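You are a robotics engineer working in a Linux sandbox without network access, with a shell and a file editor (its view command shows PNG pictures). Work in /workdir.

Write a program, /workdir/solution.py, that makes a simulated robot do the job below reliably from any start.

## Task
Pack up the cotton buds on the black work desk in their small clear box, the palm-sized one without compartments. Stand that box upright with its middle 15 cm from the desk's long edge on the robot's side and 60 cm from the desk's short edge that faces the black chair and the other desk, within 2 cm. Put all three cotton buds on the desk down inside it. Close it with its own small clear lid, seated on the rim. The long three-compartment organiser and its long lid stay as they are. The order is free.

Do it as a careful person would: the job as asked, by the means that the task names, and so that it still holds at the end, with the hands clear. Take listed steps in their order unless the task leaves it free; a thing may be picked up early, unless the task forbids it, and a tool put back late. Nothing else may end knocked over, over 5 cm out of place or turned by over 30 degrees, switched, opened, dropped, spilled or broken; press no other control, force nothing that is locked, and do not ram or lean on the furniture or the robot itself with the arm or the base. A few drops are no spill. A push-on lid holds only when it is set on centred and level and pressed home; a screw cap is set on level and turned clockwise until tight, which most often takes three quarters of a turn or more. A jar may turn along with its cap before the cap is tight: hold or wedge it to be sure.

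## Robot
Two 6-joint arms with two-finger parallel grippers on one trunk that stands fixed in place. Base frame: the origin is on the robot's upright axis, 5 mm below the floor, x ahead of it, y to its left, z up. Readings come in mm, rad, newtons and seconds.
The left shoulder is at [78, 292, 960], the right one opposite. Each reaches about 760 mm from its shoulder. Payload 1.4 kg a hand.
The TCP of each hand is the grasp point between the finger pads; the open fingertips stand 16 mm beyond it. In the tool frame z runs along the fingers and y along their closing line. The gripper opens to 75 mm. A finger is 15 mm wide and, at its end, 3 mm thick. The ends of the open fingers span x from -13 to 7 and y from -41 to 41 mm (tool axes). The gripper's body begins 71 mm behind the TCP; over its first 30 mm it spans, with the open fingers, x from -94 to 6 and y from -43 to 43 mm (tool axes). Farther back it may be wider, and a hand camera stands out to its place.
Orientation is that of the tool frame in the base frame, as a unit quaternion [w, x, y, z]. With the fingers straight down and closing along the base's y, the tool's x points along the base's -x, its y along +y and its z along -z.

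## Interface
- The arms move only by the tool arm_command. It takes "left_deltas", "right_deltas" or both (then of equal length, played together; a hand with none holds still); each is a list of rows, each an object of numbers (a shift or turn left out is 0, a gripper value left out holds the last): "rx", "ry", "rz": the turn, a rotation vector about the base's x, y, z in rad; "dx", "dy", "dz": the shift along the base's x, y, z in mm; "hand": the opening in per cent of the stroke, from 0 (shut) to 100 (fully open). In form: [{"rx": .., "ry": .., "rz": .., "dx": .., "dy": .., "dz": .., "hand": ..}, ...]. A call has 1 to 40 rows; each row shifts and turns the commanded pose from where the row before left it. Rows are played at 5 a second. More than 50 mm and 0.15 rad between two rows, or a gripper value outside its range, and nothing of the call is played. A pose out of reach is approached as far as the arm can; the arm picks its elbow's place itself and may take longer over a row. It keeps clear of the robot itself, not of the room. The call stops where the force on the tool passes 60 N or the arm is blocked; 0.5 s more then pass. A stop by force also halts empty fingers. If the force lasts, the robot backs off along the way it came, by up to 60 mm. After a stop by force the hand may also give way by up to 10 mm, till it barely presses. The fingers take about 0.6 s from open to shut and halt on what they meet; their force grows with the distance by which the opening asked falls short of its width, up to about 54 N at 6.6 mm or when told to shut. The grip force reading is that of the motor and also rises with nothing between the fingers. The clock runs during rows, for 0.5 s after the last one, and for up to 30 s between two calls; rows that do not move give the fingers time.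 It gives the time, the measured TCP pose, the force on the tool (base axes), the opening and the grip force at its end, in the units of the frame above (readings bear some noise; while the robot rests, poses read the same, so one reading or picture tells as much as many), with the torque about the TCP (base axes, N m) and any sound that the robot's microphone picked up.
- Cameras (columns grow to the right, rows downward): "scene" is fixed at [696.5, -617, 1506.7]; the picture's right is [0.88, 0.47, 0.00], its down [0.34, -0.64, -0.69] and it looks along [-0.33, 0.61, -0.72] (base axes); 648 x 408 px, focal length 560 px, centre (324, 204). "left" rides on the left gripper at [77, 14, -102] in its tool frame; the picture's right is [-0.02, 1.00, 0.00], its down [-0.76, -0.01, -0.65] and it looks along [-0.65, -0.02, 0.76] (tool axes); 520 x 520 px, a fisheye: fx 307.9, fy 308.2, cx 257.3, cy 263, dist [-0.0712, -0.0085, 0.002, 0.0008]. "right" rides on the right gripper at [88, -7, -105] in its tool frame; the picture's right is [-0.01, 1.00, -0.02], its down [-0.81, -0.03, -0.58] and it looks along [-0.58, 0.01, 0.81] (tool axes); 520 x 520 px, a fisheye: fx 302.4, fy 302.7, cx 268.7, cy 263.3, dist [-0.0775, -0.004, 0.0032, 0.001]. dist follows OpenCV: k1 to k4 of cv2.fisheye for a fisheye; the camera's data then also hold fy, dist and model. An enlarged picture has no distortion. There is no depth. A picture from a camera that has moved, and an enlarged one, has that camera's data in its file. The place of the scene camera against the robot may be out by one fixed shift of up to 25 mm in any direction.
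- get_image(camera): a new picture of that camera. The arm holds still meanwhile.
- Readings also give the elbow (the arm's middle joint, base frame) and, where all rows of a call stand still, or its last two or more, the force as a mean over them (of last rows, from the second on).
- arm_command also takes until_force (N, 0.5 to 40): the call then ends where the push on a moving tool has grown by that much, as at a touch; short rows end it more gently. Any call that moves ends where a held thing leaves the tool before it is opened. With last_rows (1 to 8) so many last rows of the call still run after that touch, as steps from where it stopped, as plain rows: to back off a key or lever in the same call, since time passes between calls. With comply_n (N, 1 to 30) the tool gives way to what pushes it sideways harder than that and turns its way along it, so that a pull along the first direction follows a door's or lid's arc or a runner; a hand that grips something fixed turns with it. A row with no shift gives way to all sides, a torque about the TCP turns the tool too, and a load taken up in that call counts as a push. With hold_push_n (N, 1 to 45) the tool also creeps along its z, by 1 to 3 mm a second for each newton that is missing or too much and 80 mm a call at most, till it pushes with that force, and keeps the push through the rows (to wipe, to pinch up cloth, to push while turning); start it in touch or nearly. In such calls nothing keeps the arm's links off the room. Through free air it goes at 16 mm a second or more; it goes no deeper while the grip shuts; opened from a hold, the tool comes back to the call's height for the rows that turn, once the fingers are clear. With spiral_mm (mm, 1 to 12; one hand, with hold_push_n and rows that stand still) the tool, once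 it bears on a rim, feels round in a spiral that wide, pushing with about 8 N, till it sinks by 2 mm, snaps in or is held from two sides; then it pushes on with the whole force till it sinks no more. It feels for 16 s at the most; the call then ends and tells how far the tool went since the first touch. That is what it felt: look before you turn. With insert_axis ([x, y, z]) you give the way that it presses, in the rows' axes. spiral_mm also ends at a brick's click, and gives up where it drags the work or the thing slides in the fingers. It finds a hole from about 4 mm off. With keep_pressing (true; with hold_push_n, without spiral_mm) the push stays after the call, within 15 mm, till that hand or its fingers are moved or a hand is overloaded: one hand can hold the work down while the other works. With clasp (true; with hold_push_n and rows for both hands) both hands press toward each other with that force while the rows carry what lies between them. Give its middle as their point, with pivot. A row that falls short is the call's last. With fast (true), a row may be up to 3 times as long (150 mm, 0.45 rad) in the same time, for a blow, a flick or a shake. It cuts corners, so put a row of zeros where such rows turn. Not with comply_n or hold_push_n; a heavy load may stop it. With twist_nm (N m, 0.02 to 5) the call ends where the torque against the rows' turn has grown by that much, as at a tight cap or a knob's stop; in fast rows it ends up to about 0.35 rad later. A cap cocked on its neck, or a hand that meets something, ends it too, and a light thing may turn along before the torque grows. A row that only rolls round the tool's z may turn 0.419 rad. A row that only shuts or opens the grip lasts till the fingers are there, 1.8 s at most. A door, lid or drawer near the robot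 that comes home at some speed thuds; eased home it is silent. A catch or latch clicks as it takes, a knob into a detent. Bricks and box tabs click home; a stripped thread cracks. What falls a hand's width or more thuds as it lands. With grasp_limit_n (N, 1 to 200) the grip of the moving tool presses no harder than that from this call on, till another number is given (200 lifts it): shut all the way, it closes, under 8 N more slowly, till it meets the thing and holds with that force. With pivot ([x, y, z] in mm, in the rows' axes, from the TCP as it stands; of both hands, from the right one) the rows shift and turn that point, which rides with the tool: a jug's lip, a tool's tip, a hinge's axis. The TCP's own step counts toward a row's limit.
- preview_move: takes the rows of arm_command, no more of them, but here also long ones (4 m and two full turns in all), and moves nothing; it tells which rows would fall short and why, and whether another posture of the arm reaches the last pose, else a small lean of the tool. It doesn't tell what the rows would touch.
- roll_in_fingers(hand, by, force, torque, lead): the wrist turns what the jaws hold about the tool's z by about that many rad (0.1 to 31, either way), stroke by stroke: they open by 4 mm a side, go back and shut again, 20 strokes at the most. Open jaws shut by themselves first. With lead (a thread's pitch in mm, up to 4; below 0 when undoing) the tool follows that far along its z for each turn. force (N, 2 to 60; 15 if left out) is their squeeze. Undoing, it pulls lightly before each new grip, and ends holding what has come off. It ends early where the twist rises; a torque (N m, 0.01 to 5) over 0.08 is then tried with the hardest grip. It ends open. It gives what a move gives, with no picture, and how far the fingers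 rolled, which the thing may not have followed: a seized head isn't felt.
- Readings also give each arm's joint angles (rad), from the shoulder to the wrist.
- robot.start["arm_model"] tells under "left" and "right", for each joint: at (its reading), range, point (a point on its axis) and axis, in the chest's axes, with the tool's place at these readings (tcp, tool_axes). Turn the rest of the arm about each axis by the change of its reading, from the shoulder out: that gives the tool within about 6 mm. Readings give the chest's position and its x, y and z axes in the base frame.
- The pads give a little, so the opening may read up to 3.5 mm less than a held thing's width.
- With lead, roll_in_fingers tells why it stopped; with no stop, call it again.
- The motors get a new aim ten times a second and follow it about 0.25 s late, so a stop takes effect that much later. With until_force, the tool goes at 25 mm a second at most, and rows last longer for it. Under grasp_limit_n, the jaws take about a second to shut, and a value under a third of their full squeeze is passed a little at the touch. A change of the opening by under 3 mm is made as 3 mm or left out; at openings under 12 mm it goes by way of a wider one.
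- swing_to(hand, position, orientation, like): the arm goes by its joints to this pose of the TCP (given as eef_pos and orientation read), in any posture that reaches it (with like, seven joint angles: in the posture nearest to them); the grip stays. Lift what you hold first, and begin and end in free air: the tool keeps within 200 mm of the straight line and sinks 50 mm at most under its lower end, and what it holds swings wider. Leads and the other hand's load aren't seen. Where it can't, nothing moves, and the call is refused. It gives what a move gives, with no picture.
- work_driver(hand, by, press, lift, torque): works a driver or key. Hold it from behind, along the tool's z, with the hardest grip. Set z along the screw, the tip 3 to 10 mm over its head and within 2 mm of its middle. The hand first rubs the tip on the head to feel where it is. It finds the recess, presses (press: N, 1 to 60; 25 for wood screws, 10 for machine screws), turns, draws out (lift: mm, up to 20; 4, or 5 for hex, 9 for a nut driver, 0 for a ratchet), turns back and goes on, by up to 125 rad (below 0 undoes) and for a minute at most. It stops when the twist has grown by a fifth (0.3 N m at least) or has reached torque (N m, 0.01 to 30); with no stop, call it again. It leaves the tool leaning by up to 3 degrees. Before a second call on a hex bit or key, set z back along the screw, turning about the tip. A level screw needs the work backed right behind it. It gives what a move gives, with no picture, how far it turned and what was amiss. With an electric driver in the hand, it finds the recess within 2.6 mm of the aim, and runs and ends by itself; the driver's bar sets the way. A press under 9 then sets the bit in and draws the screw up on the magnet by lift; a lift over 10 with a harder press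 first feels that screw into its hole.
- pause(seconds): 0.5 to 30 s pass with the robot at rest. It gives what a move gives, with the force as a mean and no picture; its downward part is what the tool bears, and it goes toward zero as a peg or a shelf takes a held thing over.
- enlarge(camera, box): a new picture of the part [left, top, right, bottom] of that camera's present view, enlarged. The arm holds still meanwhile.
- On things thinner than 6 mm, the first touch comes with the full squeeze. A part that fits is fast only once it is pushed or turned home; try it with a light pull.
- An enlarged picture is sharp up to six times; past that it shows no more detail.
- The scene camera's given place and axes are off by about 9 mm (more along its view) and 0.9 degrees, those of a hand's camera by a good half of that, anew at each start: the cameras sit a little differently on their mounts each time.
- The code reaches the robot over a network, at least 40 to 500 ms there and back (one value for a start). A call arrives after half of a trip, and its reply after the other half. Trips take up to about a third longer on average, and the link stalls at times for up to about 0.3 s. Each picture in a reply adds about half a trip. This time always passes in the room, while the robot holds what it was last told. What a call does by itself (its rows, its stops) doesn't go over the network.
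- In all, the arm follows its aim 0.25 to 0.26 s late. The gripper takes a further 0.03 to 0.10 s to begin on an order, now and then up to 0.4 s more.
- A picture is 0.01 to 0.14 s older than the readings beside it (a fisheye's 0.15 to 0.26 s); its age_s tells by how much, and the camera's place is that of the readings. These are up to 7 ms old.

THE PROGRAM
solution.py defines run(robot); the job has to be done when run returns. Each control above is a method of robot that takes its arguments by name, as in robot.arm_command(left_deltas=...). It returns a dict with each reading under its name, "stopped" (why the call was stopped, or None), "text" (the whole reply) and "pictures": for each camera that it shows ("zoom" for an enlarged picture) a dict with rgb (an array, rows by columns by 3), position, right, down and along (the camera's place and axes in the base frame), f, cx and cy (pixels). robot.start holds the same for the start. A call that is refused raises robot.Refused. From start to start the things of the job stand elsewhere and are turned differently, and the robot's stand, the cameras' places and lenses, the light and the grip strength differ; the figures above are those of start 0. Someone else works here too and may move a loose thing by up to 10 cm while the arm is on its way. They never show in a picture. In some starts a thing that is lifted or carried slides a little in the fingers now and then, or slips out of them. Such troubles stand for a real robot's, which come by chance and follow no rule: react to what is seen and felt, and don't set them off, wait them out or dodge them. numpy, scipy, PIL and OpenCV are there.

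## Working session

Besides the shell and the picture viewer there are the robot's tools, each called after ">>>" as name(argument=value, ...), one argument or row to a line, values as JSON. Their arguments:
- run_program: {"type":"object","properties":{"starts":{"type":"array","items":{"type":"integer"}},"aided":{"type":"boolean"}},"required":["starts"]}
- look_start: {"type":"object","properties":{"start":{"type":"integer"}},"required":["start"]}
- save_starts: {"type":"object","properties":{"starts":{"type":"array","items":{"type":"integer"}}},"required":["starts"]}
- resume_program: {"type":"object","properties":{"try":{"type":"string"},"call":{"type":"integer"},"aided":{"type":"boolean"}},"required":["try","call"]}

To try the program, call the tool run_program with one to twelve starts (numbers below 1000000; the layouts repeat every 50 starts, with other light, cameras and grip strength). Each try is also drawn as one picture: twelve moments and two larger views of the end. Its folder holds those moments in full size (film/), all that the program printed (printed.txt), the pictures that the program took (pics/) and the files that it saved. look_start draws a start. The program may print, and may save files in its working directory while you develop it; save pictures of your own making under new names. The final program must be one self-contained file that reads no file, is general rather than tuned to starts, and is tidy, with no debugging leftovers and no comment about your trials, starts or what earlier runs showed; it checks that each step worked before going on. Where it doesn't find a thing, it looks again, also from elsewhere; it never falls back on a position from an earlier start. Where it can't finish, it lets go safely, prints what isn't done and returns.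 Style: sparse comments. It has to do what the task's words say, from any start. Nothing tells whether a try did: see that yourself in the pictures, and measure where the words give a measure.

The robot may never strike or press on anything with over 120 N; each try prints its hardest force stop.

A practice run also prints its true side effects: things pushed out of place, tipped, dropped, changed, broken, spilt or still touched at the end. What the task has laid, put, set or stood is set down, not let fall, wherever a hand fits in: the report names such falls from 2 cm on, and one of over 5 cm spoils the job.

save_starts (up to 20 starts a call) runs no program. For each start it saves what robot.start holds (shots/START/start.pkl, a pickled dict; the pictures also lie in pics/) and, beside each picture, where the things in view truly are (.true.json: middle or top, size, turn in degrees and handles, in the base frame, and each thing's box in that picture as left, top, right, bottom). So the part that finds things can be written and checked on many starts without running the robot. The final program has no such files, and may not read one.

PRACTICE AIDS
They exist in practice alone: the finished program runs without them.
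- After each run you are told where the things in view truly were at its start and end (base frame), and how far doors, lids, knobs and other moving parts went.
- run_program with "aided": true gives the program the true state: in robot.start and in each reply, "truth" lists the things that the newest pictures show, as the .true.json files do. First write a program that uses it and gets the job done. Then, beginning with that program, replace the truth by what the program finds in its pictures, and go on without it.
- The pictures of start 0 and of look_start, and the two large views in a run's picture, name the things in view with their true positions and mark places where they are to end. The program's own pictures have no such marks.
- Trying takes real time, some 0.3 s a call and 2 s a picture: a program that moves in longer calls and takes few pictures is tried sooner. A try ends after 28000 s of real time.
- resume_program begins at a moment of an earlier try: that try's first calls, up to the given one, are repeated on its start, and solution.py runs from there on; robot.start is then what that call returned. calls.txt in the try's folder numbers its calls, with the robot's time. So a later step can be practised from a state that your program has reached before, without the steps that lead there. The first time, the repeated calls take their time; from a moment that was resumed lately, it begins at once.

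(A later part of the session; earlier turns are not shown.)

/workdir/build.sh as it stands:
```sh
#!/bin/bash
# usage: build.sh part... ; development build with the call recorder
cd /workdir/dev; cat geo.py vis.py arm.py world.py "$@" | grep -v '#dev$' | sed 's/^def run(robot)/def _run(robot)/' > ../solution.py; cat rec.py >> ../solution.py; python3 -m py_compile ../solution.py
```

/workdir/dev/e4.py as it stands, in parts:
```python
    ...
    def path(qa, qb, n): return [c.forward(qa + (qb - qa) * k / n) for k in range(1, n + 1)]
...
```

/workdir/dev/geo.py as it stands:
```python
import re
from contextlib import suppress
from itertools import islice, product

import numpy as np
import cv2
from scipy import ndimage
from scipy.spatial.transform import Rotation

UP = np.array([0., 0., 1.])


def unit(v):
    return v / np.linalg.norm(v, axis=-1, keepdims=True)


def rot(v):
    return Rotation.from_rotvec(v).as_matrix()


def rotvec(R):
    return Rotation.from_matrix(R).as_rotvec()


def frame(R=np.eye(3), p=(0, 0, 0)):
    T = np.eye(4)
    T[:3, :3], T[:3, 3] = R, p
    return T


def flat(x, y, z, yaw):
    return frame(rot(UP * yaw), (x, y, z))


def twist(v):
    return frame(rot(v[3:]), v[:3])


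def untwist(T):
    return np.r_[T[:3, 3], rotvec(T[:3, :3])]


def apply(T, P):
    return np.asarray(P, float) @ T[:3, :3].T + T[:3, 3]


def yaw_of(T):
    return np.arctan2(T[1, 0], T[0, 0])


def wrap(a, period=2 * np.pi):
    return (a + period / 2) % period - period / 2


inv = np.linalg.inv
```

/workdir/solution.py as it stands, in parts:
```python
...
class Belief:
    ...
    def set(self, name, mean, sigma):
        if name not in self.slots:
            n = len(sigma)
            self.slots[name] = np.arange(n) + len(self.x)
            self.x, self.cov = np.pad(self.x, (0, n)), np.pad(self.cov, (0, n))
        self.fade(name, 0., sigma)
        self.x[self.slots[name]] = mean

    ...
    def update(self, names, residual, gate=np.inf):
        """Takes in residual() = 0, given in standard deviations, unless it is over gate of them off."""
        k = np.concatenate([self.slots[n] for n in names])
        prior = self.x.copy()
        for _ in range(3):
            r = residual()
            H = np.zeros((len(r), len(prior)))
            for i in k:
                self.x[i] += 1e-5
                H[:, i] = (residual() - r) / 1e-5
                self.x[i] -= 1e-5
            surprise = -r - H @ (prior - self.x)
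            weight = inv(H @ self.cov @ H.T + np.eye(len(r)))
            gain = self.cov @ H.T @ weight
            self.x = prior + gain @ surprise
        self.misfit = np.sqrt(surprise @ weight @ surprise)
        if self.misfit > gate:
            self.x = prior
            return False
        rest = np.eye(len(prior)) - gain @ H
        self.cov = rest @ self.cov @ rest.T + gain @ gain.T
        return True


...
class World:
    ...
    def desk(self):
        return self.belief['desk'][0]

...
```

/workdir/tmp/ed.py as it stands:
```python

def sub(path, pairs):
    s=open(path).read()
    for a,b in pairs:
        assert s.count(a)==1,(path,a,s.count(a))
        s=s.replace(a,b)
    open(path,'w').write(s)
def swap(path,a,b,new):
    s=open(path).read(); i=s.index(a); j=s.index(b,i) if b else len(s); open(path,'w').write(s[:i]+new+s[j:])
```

```bash
cd /workdir; cat dev/vis.py; cat dev/x.py dev/rec.py
```

```text
from geo import *  #dev


def camera_frame(pic):
    u, _, vt = np.linalg.svd(np.column_stack([pic['right'], pic['down'], pic['along']]))
    return frame(u @ vt, pic['position'])


class View:
    """A picture and the pose T of the camera that took it."""

    def __init__(self, pic, T):
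        self.pic, self.T = pic, T
        self.rgb = np.asarray(pic['rgb'], np.float32)
        self.grey = self.rgb.mean(axis=2)
        self.fisheye = pic.get('model') == 'fisheye'
        self.focal = np.array([pic['f'], pic.get('fy', pic['f'])])
        self.centre = np.array([pic['cx'], pic['cy']])

    @property
    def eye(self):
        return self.T[:3, 3]

    def _bend(self, angle):
        return angle * np.polyval(list(self.pic['dist'][::-1]) + [1], angle ** 2)

    def project(self, P):
        c = (np.asarray(P, float) - self.eye) @ self.T[:3, :3]
        xy, z = c[..., :2], c[..., 2:]
        if self.fisheye:
            r = np.linalg.norm(xy, axis=-1, keepdims=True) + 1e-9
            xy = xy / r * self._bend(np.minimum(np.arctan2(r, z), 1.4))
        else:
            xy = xy / np.maximum(z, 1e-3)
        return xy * self.focal + self.centre

    def rays(self, uv):
        xy = (np.asarray(uv, float) - self.centre) / self.focal
        r = np.linalg.norm(xy, axis=-1, keepdims=True) + 1e-9
        angles = np.linspace(0, 1.4, 400)
        a = np.interp(r, self._bend(angles), angles) if self.fisheye else np.arctan(r)
        return np.concatenate([xy / r * np.sin(a), np.cos(a)], axis=-1) @ self.T[:3, :3].T

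    def inside(self, uv, margin=2):
        h, w = self.grey.shape
        ok = np.all((uv >= margin) & (uv <= np.array([w, h]) - 1 - margin), axis=-1)
        if self.fisheye:
            ok &= np.linalg.norm((uv - self.centre) / self.focal, axis=-1) < 0.9
        return ok

    def pixel_mm(self, P):
        return np.linalg.norm(P - self.eye) / self.focal[0]

    def sample(self, P, image, blur_mm=0.):
        """Picture values at a 2-D grid of points, and which of them are in sight."""
        uv = self.project(P)
        sigma = blur_mm / self.pixel_mm(P.reshape(-1, 3).mean(axis=0))
        if sigma > 0.5:
            image = cv2.GaussianBlur(image, (0, 0), sigma)
        pix = np.clip(uv, -9, 9999).astype(np.float32)
        values = cv2.remap(image, pix, None, cv2.INTER_LINEAR, borderMode=cv2.BORDER_REPLICATE)
        return values, self.inside(uv)


def ring(length, width, radius, z):
    points = []
    for k, (sx, sy) in enumerate(((1, 1), (-1, 1), (-1, -1), (1, -1))):
        a = (k + np.linspace(0, 1, 5)) * np.pi / 2
        points.append(np.c_[sx * (length / 2 - radius) + radius * np.cos(a),
                            sy * (width / 2 - radius) + radius * np.sin(a), np.full(5, z)])
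    return np.vstack(points)


class Shell:
    """Outer shape of the box or lid: rounded rectangles stacked over the middle of its foot."""

    def __init__(self, name, size, rings):
        self.name, self.size = name, np.array(size, float)
        self.points = np.vstack([ring(*r) for r in rings])
        self.footprint = np.array(list(product(*np.linspace(-self.size[:2], self.size[:2], 7).T / 2, [0])))

    def gap(self, T, points):
        """Level distance from the shell at T to the nearest of the points."""
        outside = abs(apply(inv(T), points)[:, :2]) - self.size[:2] / 2
        return np.linalg.norm(np.maximum(outside, 0), axis=1).min(initial=999)


BOX = Shell('box', (88, 60, 20), [(85.6, 57.6, 2.8, 0), (88, 60, 4, 1.2), (88, 60, 4, 18.8), (85.6, 57.6, 2.8, 20)])
LID = Shell('lid', (95, 67, 9), [(92.7, 64.9, 4.2, 0), (94.7, 66.9, 5.2, 0.7), (94.7, 66.9, 5.2, 6.3),
                                 (93.1, 65.3, 4.4, 8.2), (89.4, 61.6, 2.5, 9)])


def outline(shell, T, eye, spacing=1.5):
    """Points on the silhouette as seen from eye, with its tangents and outward normals."""
    P = apply(T, shell.points)
    w = unit(P.mean(axis=0) - eye)
    u = unit(np.cross(w, T[:3, 0] + 0.3 * T[:3, 1]))
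    rel = (P - eye) @ np.column_stack([u, np.cross(w, u), w])
    hull = P[cv2.convexHull(np.float32(1e3 * rel[:, :2] / rel[:, 2:]), returnPoints=False)[:, 0]]
    hull = np.vstack([hull, hull[:1]])
    arc = np.r_[0, np.cumsum(np.linalg.norm(np.diff(hull, axis=0), axis=1))]
    s = np.arange(spacing / 2, arc[-1], spacing)
    k = np.searchsorted(arc, s) - 1
    tangent = unit(hull[k + 1] - hull[k])
    X = hull[k] + tangent * (s - arc[k])[:, None]
    normal = unit(np.cross(tangent, X - eye))
    return X, tangent, normal * np.sign(np.sum(normal * (X - P.mean(axis=0)), axis=1))[:, None]


class Map:
    """A picture laid flat on the plane at height z; rows run along y, columns along x."""

    def __init__(self, view, z, lo, hi, step):
        self.view, self.z, self.lo, self.step = view, z, np.array(lo, float), step
        x, y = np.meshgrid(np.arange(lo[0], hi[0], step), np.arange(lo[1], hi[1], step))
        self.P = np.dstack([x, y, np.full_like(x, z, float)])
        self.rgb, self.valid = view.sample(self.P, view.rgb, 0.45 * step)
        self.grey = self.rgb.mean(axis=2)

    def at(self, image, xy):
        pix = ((xy - self.lo) / self.step).astype(np.float32)
        return cv2.remap(image, pix, None, cv2.INTER_LINEAR)


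def stroke(length, angle):
    """Kernel that averages along a line through its middle."""
    n = int(length / 2) + 2
    x, y = np.meshgrid(np.arange(-n, n + 1.), np.arange(-n, n + 1.))
    along, across = x * np.cos(angle) + y * np.sin(angle), y * np.cos(angle) - x * np.sin(angle)
    k = np.clip(1 - abs(across), 0, 1) * np.clip(length / 2 - abs(along), 0, 1)
    return np.float32(k / k.sum())


def peaks(score, radius, count, least):
    rows, cols = np.nonzero((score == ndimage.maximum_filter(score, int(2 * radius) + 1)) & (score > least))
    order = np.argsort(-score[rows, cols])[:count]
    return list(zip(rows[order], cols[order]))


def match_shell(m, shell, count=3, yaws=np.radians(np.arange(0, 180, 3))):
    """Rough poses at which all four sides of the shell lie on edges of the map, best first."""
    level = np.log(cv2.GaussianBlur(m.grey, (0, 0), 0.8) + 15)
    gx, gy = (cv2.Sobel(level, cv2.CV_32F, a, 1 - a, scale=1 / 8) for a in (1, 0))
    known = cv2.erode(np.uint8(m.valid), np.ones((5, 5))) > 0
    strength = np.hypot(gx, gy) + 1e-6
    weight = np.tanh(strength / 0.03)
    eye, xy = m.view.eye, m.P[..., :2]
    lift = (eye[2] - m.z) / (eye[2] - m.z - shell.size[2] + 0.5)
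    best, best_yaw = np.zeros_like(gx), np.zeros_like(gx)
    for yaw in yaws:
        sides = []
        for k in range(4):
            a = yaw + k * np.pi / 2
            n = np.array([np.cos(a), np.sin(a)])
            inward = -(gx * n[0] + gy * n[1]) / strength
            edge = np.where(known, weight * inward ** 8 * np.where(inward > 0, 1, 0.4), 0.2).astype(np.float32)
            line = cv2.filter2D(edge, -1, stroke((shell.size[1 - k % 2] - 8) / m.step, a + np.pi / 2))
            foot = xy + n * (shell.size[k % 2] / 2 - 0.5)
            top = eye[:2] + (foot - eye[:2]) * lift
            sides.append(m.at(line, np.where(((top - foot) @ n > 0)[..., None], top, foot)))
        score = np.prod(np.maximum(sides, 0) + 0.1, axis=0) ** 0.25 - 0.1
        best_yaw[score > best] = yaw
        best = np.maximum(best, score)
    return [(best[p], flat(*m.P[p], best_yaw[p])) for p in peaks(best * m.valid, 12 / m.step, count, 0.25)]


def edge_evidence(view, X, tangent, normal, reach):
    """For each silhouette point: how much each offset along its normal looks like the outermost edge."""
    pixel = view.pixel_mm(X.mean(axis=0))
    sigma = max(0.3, 0.7 * pixel)
    ds = sigma / 3
    s = np.arange(-reach - 1, reach + 4, ds)
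    P = X[:, None] + s[:, None] * normal[:, None]
    runs = [view.sample(P + t * tangent[:, None], view.grey, 0.2) for t in np.linspace(-1.2, 1.2, 7)]
    level = np.log(np.mean([r[0] for r in runs], axis=0) + 15)
    seen = runs[3][1][:, abs(s) < reach + 1].all(axis=1)
    rise = -ndimage.gaussian_filter1d(level, 3, axis=1, order=1, mode='nearest') * 7.5
    rise = np.where(rise > 0, rise, -0.5 * rise)
    gap, span = 9, max(3, int(2.5 / ds))
    beyond = ndimage.maximum_filter1d(rise, span, axis=1, mode='nearest')
    beyond = ndimage.shift(beyond, (0, -gap - span // 2), order=0, mode='nearest')
    crest = rise / (ndimage.maximum_filter1d(rise, 9, axis=1) + 1e-6)
    evidence = np.tanh(rise / 0.06) * crest ** 4 / (1 + (beyond / 0.07) ** 2)
    keep = abs(s) <= reach
    return s[keep], evidence[:, keep], seen


def fit_shell(view, shell, T, spread=(8, 8, 5, .05, .05, .1)):
    """Refines the pose T on the silhouette. Returns it with its information matrix and a score in 0..1."""
    prior = np.diag(1 / np.square(spread, dtype=float))
    start, pixel = T, view.pixel_mm(T[:3, 3])
    for width in (2.5, 1.6, 1.0, 0.6, 0.4, 0.3):
        width = max(width, 0.6 * pixel)
        X, tangent, normal = outline(shell, T, view.eye)
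        s, evidence, seen = edge_evidence(view, X, tangent, normal, 1 + 2.5 * width)
        n, r = normal @ T[:3, :3], apply(inv(T), X)
        A = np.c_[n, np.cross(r, n)]
        away, step = untwist(inv(start) @ T), np.zeros(6)
        for _ in range(8):
            like = evidence * np.exp(-0.5 * ((s - (A @ step)[:, None]) / width) ** 2)
            support = like.max(axis=1) * seen
            offset = (like ** 2 @ s) / (np.sum(like ** 2, axis=1) + 1e-12)
            w = support / (8 * width ** 2)
            info = A.T @ (A * w[:, None])
            step = np.linalg.solve(info + prior, A.T @ (w * offset) - prior @ away)
        T = T @ twist(step)
    fit_shell.dbg = X, normal, offset - A @ step, support, seen
    return T, info, support.sum() / max(seen.sum(), 0.7 * len(seen))


def recognise(view, shell, T, reach):
    """The best convincing fit of the shell within reach (mm) of T, or None. A wide reach takes in all turns."""
    m = Map(view, T[2, 3], T[:2, 3] - 65 - reach, T[:2, 3] + 65 + reach, 2.)
    yaws = yaw_of(T) + np.radians(np.arange(-90, 90, 3) if reach > 20 else np.arange(-12, 13, 3))
    fits = []
    for match, S in match_shell(m, shell, 2, yaws) + [(0., T)]:
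        fit = fit_shell(view, shell, fit_shell(view, shell, S)[0])
        dbg('   fit', match, fit[2])
        if fit[2] + 0.55 * max(0, match - 0.6) > 0.58:
            fits.append(fit)
    return max(fits, key=lambda fit: fit[2], default=None)


def shows_rim(view, T):
    """Whether the thin bright line of an open box's rim runs round the box pose T."""
    s, ridges = np.arange(-3.6, 3.7, 0.2), []
    for k in range(4):
        x, y = np.meshgrid(BOX.size[k % 2] / 2 - 1.2 + s, np.linspace(-0.4, 0.4, 120) * BOX.size[1 - k % 2])
        grey, _ = view.sample(apply(T @ flat(0, 0, BOX.size[2], k * np.pi / 2), np.dstack([x, y, 0 * x])), view.grey, 0.2)
        level = np.log(grey.reshape(6, 20, -1).mean(axis=1) + 15)
        sides = np.maximum(level[:, s < -1.3].mean(axis=1), level[:, s > 1.3].mean(axis=1))
        ridges.append(level[:, abs(s) < 1].max(axis=1) - sides)
    dbg('   rim', np.median(ridges))
    return np.median(ridges) > 0.06


def tells_apart(view, shell, T, score):
    """Whether both its rim and its silhouette say that the thing at T is this shell and not the other."""
    rival, _, rival_score = recognise(view, LID if shell is BOX else BOX, T, 10) or (T, None, 0.)
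    dbg('   rival', rival_score)
    return rival_score < score + 0.02 and shows_rim(view, T if shell is BOX else rival) == (shell is BOX)


def is_speckled(view, T):
    """Whether dark specks cover the flat thing at T, as on a printed sheet or a filled pouch."""
    grey, _ = view.sample(apply(T, np.dstack(np.meshgrid(np.arange(-32, 32, .5), np.arange(-20, 20, .5), 0.))), view.grey, 0.5)
    specks = cv2.morphologyEx(np.log(grey + 15), cv2.MORPH_BLACKHAT, np.ones((11, 11)))
    return np.median(specks.reshape(5, 16, 8, 16).max(axis=(1, 3))) > 0.2


BUD_LENGTH = 73.
BUD_ENDS = np.array([(-BUD_LENGTH / 2, 0, 0), (BUD_LENGTH / 2, 0, 0)])


def match_buds(m, count=6):
    """Rough poses of bright, thin strokes as long as a bud, best first."""
    level = np.log(m.grey + 25)
    width = 2 * int(5 / m.step) + 1
    disc = cv2.getStructuringElement(cv2.MORPH_ELLIPSE, (width, width))
    ridge = np.tanh(cv2.morphologyEx(level, cv2.MORPH_TOPHAT, disc) / 0.6) * m.valid
    xy = m.P[..., :2]
    best, best_yaw = np.zeros_like(ridge), np.zeros_like(ridge)
    for yaw in np.radians(np.arange(0, 180, 3)):
        u = np.array([np.cos(yaw), np.sin(yaw)])
        line = cv2.filter2D(ridge, -1, stroke(14 / m.step, yaw))
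        on = np.min([m.at(line, xy + u * s) for s in (-26, -13, 0, 13, 26)], axis=0)
        past = np.mean([m.at(line, xy + u * s) for s in (-52, 52)], axis=0)
        beside = np.mean([m.at(line, xy + u * s + u[::-1] * (-t, t)) for s in (-13, 13) for t in (-6, 6)], axis=0)
        score = on - 0.7 * past - beside
        best_yaw[score > best] = yaw
        best = np.maximum(best, score)
    return [(best[p], flat(*m.P[p], best_yaw[p])) for p in peaks(best, 12 / m.step, count, 0.12)]


def patch(view, T, s, t):
    """Brightness and warmth of colour on T's plane, at s along its x (columns) and t along its y (rows)."""
    rgb, seen = view.sample(apply(T, np.dstack(np.meshgrid(s, t, 0.))), view.rgb)
    rgb = cv2.GaussianBlur(rgb, (0, 0), 1.5)
    return rgb.mean(axis=2), np.log((rgb[..., 0] + 15) / (rgb[..., 2] + 15)), seen


def over_ground(strip):
    return np.maximum(strip - np.maximum(np.median(strip[:8], axis=0), np.median(strip[-8:], axis=0)), 0)


def run_through(mask, k):
    labels, _ = ndimage.label(ndimage.binary_closing(mask, np.ones(7)))
    return (labels == labels[k]) & (labels > 0)


def fit_bud(view, T):
    """Pose of the bud that lies near T, on T's plane, and a score in 0..1 for its looks."""
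    s, t = np.arange(-58, 58, 0.25), np.arange(-7, 7.1, 0.25)
    for _ in range(3):
        grey, warmth, seen = patch(view, T, s, t)
        excess = over_ground(np.sqrt(grey))
        height = excess[abs(t) < 4].max(axis=0)
        typical = np.median(height[abs(s) < 25])
        run = run_through(height > 0.33 * typical, len(s) // 2)
        if typical < 0.6 or run.sum() < 160:
            return T, 0.
        mass = np.maximum(excess - 0.4 * height, 0)[:, run] + 1e-9
        slope, offset = np.polyfit(s[run], t @ mass / mass.sum(axis=0), 1)
        a, b = s[run][[0, -1]]
        T = T @ flat((a + b) / 2, offset + slope * (a + b) / 2, 0, np.arctan(slope))
    if not seen[len(t) // 2, (s > a - 2) & (s < b + 2)].all():
        return T, 0.
    width, core = excess.sum(axis=0) / (height + 1e-6), warmth[abs(t) < 0.8].mean(axis=0)
    heads, stick = [abs(s - c) < 2.5 for c in (a + 6.5, b - 6.5)], abs(s - (a + b) / 2) < 15
    thicker = min(width[h].mean() for h in heads) / np.median(width[stick])
    paler = np.median(core[stick]) - max(core[h].mean() for h in heads)
    fit_bud.dbg = b - a, thicker, paler, typical
    marks = (1.4 - abs(b - a - BUD_LENGTH - 2) / 12, (thicker - 1) / 0.3, 0.4 + paler / 0.1)
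    return T, float(np.prod(np.clip(marks, 0, 1)))


def bud_offset(view, T):
    """How far along T's x a bud's near end lies from where it would at T: 0 if only its wooden stick
    stands out from the ground, None without a bud."""
    s, t = np.arange(-62, -8, 0.25), np.arange(-9, 9.1, 0.25)
    grey, warmth, _ = patch(view, T, s, t)
    height, wood = (over_ground(strip)[abs(t) < 5].max(axis=0) for strip in (np.sqrt(grey), warmth))
    typical = np.median(height[s > -22])
    run = run_through(height > 0.4 * typical, np.searchsorted(s, -15))
    dbg('   stick', typical)
    if run.any() and typical > 0.9:
        return s[run][0] + BUD_LENGTH / 2 + 0.7
    return 0. if np.median(wood[s > -22]) > 0.12 else None


def buds_within(view, T):
    """Poses of the buds on the plane T of the box's floor, told by their wooden sticks."""
    s, t = np.arange(-38, 38, 0.3), np.arange(-28, 28, 0.3)
    _, warmth, _ = patch(view, T, s, t)
    wood = np.dstack(np.meshgrid(s, t))[warmth > np.median(warmth) + 0.08]
    left, found = wood, []
    while len(left) > 500 and len(found) < 3:
        votes = []
        for yaw in np.radians(np.arange(-60, 61, 1.5)):
            counts = np.histogram(left @ (-np.sin(yaw), np.cos(yaw)), np.arange(-30, 30, 0.3))[0]
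            counts = np.convolve(counts, np.ones(9), 'same')
            votes.append((counts.max(), yaw, 0.3 * counts.argmax() - 29.85))
        count, yaw, offset = max(votes)
        dbg('   wood', count, np.degrees(yaw), offset)
        if count < 500:
            break
        along, across = rot(UP * yaw)[:2, :2].T
        middle = np.percentile(wood[abs(wood @ across - offset) < 1] @ along, (4, 96)).mean()
        found.append(T @ flat(*(middle * along + offset * across), 0, yaw))
        left = left[abs(left @ across - offset) > 2]
    return found


def find_tip(view, near):
    """Pixel of the end of the dark finger that is expected at near (view and near in the tool's frame)."""
    grey = cv2.GaussianBlur(view.grey, (0, 0), 1.5)
    dark = np.percentile(grey, 4)
    pixel = view.pixel_mm(near)
    size = 2 * int(0.6 / pixel) + 1
    outward = unit(np.diff(view.project([near, near + UP]), axis=0)[0])
    tips = []
    for factor in (1.4, 1.7, 2.0):
        mask = cv2.morphologyEx(np.uint8(grey < dark * factor + 3), cv2.MORPH_OPEN,
                                cv2.getStructuringElement(cv2.MORPH_ELLIPSE, (size, size)))
        labels, count = ndimage.label(mask)
        if not count:
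            continue
        pix = np.argwhere(labels == 1 + np.argmax(np.bincount(labels.ravel())[1:]))[:, ::-1]
        reach = pix @ outward
        end = pix[reach > reach.max() - 1 / pixel].mean(axis=0)
        tips.append(end + outward * (reach.max() - end @ outward))
    return np.median(tips, axis=0) if tips else None


def find_edge(m, axis, allowed):
    """Two points on the straight border where, going up the axis (0: x, 1: y), the wood-coloured floor
    gives way to the grey desk. Only the allowed part of the map counts."""
    smooth = cv2.GaussianBlur(m.rgb, (0, 0), 0.7)
    warmth = np.log((smooth[..., 0] + 4) / (smooth[..., 2] + 4))
    warm = np.clip((warmth - np.percentile(warmth[m.valid], 25) - 0.08) / 0.2, 0, 1)
    warm, valid, allowed, P = (np.moveaxis(a, 1 - axis, 1) for a in (warm, m.valid, allowed, m.P))
    n = int(16 / m.step)
    step = ndimage.correlate1d(warm, np.r_[np.ones(n), -np.ones(n)] / n, axis=1)
    step *= ndimage.minimum_filter1d(valid, 2 * n, axis=1, mode='constant') & allowed
    rows, cols = np.nonzero((step > 0.55) & (step == ndimage.maximum_filter1d(step, 2 * n, axis=1)))
    if len(rows) * m.step < 80:
        return None
    votes = [np.bincount(np.int32((cols - s * rows + 200) / 2)) for s in np.arange(-0.2, 0.2, 0.005)]
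    k = np.argmax([v.max() for v in votes])
    line = (0.005 * k - 0.2, 2 * np.argmax(votes[k]) - 199)
    for tolerance in (2.5, 1.5):
        on = abs(cols - np.polyval(line, rows)) < tolerance
        line = np.polyfit(rows[on], cols[on], 1)
    if on.sum() * m.step < 80:
        return None
    ends = np.percentile(rows[on], (10, 90))
    across = np.eye(3)[axis] * m.step
    return np.array([P[int(r), 0] + across * (np.polyval(line, int(r)) - 0.5) for r in ends])
NAMES = {'box': 'cotton bud box', 'lid': 'cotton bud box lid', 'closed box': 'cotton bud box lid'}
def tpose(name, k=0):
    t = truth(name)[k]
    return flat(*t['centre'][:2], t['foot_top_z'][0], np.radians(t['yaw']))
def show(*names):
    for n in names or ('cotton bud box', 'cotton bud box lid'):
        for t in truth(n): dbg('TRUE', n[7:], t['centre'], t['yaw'], t['tilt'], t['foot_top_z'])
def true_goal():
    t = truth('work desk')[0]; a = np.radians(t['yaw']); u = np.array([np.cos(a), np.sin(a)]); v = np.array([-u[1], u[0]])
    return np.array(t['top'][:2]) + u * (t['size'][0] / 2 - 600) - v * (t['size'][1] / 2 - 150)
def err(w, shell):
    if not truth('work desk'): return ''
    if shell is None: return w.goal[:2] - true_goal()
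    if not truth(NAMES[shell.name]): return ''
    T = tpose(NAMES[shell.name]); P = w.place(shell.name)
    return np.r_[(P - T)[:3, 3], np.degrees(wrap(yaw_of(P) - yaw_of(T), np.pi))]
def buderr(ends):
    if ends is None or not truth('cotton bud'): return ''
    return min((ends.mean(axis=0)[:2] - t['centre'][:2] for t in truth('cotton bud')), key=np.linalg.norm)
def verdict(job):
    if not truth('work desk'): return
    job.scene.look(); B, Ld = truth('cotton bud box')[0], truth('cotton bud box lid')[0]; T = tpose('cotton bud box')
    n = sum(BOX.gap(T, [t['centre']]) == 0 for t in truth('cotton bud'))
    print('VERDICT goal', (T[:2, 3] - true_goal()).round(), 'buds', n, 'lid', np.subtract(Ld['centre'], B['centre']), Ld['tilt'], 'setbacks', sum('SETBACK' in l for l in _OUT), 'sets', sum('] ON' in l for l in _OUT), 'presses', sum('] PRESS' in l for l in _OUT))
def rel(job, tag):
    if not truth('work desk'): return
    uv = View(job.scene.lens, job.scene.eye()).project(job.place('lid')[:3, 3])
    job.scene.robot.enlarge(camera='scene', box=np.clip(np.r_[uv - 45, uv + 45], 0, (648, 408) * 2).astype(int).tolist())
    for c in ('left', 'right'):
        if sum('cotton bud box' in t['name'] for t in LOG[-1][2]['truth']) < 2: job.scene.robot.get_image(camera=c)
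    B, Ld = truth('cotton bud box')[0], truth('cotton bud box lid')[0]
    dbg('REL', tag, 'box', B['centre'][:2], B['yaw'], 'lid', np.subtract(Ld['centre'], B['centre']), wrap(Ld['yaw'] - B['yaw'], 180), 'tilt', Ld['tilt'], np.subtract(Ld['foot_top_z'], B['foot_top_z'][0]), 'belief', (job.place('lid')[:2, 3] - Ld['centre'][:2]).round())
def state(self, tag, arm):
    if not truth('work desk'): return
    rel(self, tag); B, Ld = truth('cotton bud box')[0], truth('cotton bud box lid')[0]
    d = np.subtract(Ld['centre'], B['centre']); a = np.radians(B['tilt']); R = rot(-UP * yaw_of(arm.facing(tpose('cotton bud box'))))
    dbg('STATE', tag, B['centre'], 'tilts', B['tilt'], Ld['tilt'], 'foot', B['foot_top_z'][0], 'rel', (rot((0, -a, 0)) @ R @ d).round(1), (R @ arm.force).round(), 'tcp', (R @ arm.reading[:3, 3]).round(), arm.width)


import pickle as _pickle, os as _os
LOG = []
_OUT = []
VIEWS = []
def dbg(*a):
    np.set_printoptions(precision=2, suppress=True, linewidth=200)
    _OUT.append('[%d] ' % (len(LOG) - 1) + ' '.join(str(round(float(v), 2)) if isinstance(v, (float, np.floating)) else str(v) for v in a))
class EndOfLog(BaseException): pass
class Rec:
    def __init__(s, robot, old=()):
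        s.r = robot; s.old = old; s.start = old[0][2] if old else robot.start
        s.Refused = robot.Refused if robot else RuntimeError; LOG.append(('start', {}, s.start))
    def __getattr__(s, n):
        def f(**k):
            if len(LOG) < len(s.old):
                m, _, out = s.old[len(LOG)]
                if m != n: dbg('REPLAY DIFFERS', n, m); raise EndOfLog
            elif s.r is None: raise EndOfLog
            else: out = getattr(s.r, n)(**k)
            LOG.append((n, k, out))
            if out.get('stopped'): dbg('STOP', out['stopped'])
            if 'out of reach' in out['text']: dbg('REACH', [l for l in out['text'].split('\n') if 'out of reach' in l][0][:260])
            return out
        return f
def truth(name):
    for n, k, r in LOG[::-1]:
        t = [t for t in r.get('truth', []) if t['name'] == name]
        if t: return t
    return []
def offline(name):
    del LOG[:], _OUT[:], VIEWS[:]
    try: _run(Rec(None, _pickle.load(open('/workdir/runs/%s/log.pkl' % name, 'rb'))))
    except EndOfLog: pass
    return _OUT
def run(robot):
    old = ()
    if robot.start['t'] > 0.5:
        name, call = open('/workdir/resume.txt').read().split()
        old = _pickle.load(open('/workdir/runs/%s/log.pkl' % name, 'rb'))[:int(call) + 1]
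    try: _run(Rec(robot, old))
    finally:
        _pickle.dump(LOG, open('log.pkl', 'wb')); _pickle.dump(dict(VIEWS), open('views.pkl', 'wb')); open('dbg.txt', 'w').write('\n'.join(_OUT) + '\n')
```

```bash
cd /workdir; cat > dev/final.py <<'EOF'
"""Builds the tidy solution from the development parts."""
import ast, re, sys
parts = [open('/workdir/dev/%s.py' % n).read() for n in ('geo', 'vis', 'arm', 'world', 'job')]
src = ''.join(parts)
lines = [l for l in src.split('\n') if not l.endswith('#dev') and not l.endswith('#dbg')]
src = '\n'.join(lines)
drop = set()
for node in ast.walk(ast.parse(src)):
    if isinstance(node, ast.Expr) and isinstance(node.value, ast.Call) and getattr(node.value.func, 'id', '') in ('dbg', 'show', 'rel', 'state'):
        drop |= set(range(node.lineno, node.end_lineno + 1))
    if isinstance(node, ast.Assign) and getattr(node.targets[0], 'attr', '') == 'dbg':
        drop |= set(range(node.lineno, node.end_lineno + 1))
for k in sorted(drop):
    assert re.match(r'\s*(dbg|show|rel|state)\(|\s*\w+\.dbg =', lines[k - 1]), lines[k - 1]
src = '\n'.join(l for k, l in enumerate(lines, 1) if k not in drop)
src = src.replace("        self.misfit = np.sqrt(surprise @ weight @ surprise)\n        if self.misfit > gate:", "        if surprise @ weight @ surprise > gate ** 2:")
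head = '"""Packs the three cotton buds into their clear box, closes it and stands it at its place on the desk."""\n'
open(sys.argv[1] if len(sys.argv) > 1 else '/workdir/solution.py', 'w').write(head + src)
EOF
python3 dev/final.py tmp/final_try.py && python3 -m py_compile tmp/final_try.py && wc -l tmp/final_try.py; grep -n "dbg\|misfit\|LOG\|VIEWS\|truth\|wrap\|err(" tmp/final_try.py; python3 -m pyflakes tmp/final_try.py 2>&1 | head; awk 'length>125' tmp/final_try.py | wc -l; cat dev/old.py dev/e24.py dev/e15.py; cat resume.txt; cat tmp/chain.sh tmp/rel.sh tmp/seg.sh
```

```text
1487 tmp/final_try.py
52:def wrap(a, period=2 * np.pi):
python3.13: No module named pyflakes
1
Old = Job
_N = int(open('/workdir/resume.txt').read().split()[1])
for _n in ('lay_lid', 'take', 'close_box'):
    def _f(self, *a, _o=getattr(Old, _n), _w=getattr(Job, _n)):
        return (_o if len(LOG) < _N else _w)(self, *a)
    setattr(Job, _n, _f)
def _run(robot):
    job = Job(robot)
    try:
        job.persist(job.survey, 3)
        job.find_buds(3)
        job.persist(lambda: job.pitch_for(job.left, job.place('box')) or job.bring_box(job.left), 4)
        job.persist(job.close_box, 24)
    except GiveUp as reason:
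        print('Not done:', reason)
    job.put_back()
    for arm in job.arms:
        arm.park()
    verdict(job)
055_start51 115
#!/bin/bash
bash /workdir/tmp/rel.sh $1 "${2:-*}" "REL|SETBACK|unreach" | cut -c1-70 | awk '/^==/{printf "\n%s ", $2; next} {gsub(/^\[[0-9]*\] /,""); sub(/ belief.*/,""); sub(/ lid \[/," ["); sub(/tilt /,"t"); printf "| %s ", $0}'; echo
#!/bin/bash
for d in /workdir/runs/$1_start${2:-*}; do echo "== $(basename $d)"; grep -E "${3:-REL|LIE|HELD|SETBACK|STOP|DRAG|REACH}" $d/dbg.txt | sed 's/  */ /g; s/\.0\b//g; s/\. / /g; s/\.\]/]/g; s/REL //; s/box \[[^]]*\] [-0-9]* //' | cut -c1-130; done
#!/bin/bash
awk -F'[][]' -v a=$2 -v b=$3 '$2>=a && $2<=b' /workdir/runs/$1/dbg.txt | grep -vE "${4:-\] go |misfit|lift|wood}" | sed 's/  */ /g; s/\.0\b//g' | cut -c1-150
```

```bash
cd /workdir; python3 - <<'EOF'
import sys; sys.path.insert(0,'tmp')
from ed import sub
w='''def wrap(a, period=2 * np.pi):
    return (a + period / 2) % period - period / 2


'''
sub('dev/geo.py',[(w+"inv = np.linalg.inv\n", ""),("UP = np.array([0., 0., 1.])\n","UP = np.array([0., 0., 1.])\ninv = np.linalg.inv\n")])
s=open('dev/geo.py').read().rstrip('\n')+'\n'; open('dev/geo.py','w').write(s)
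s=open('dev/x.py').read(); open('dev/x.py','w').write(w+s)
EOF
tail -8 dev/geo.py; ./build.sh x.py job.py; ls -la solution.py
```

```text
def apply(T, P):
    return np.asarray(P, float) @ T[:3, :3].T + T[:3, 3]


def yaw_of(T):
    return np.arctan2(T[1, 0], T[0, 0])
-rw-r--r-- 1 agent agent 75947 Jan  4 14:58 solution.py
```

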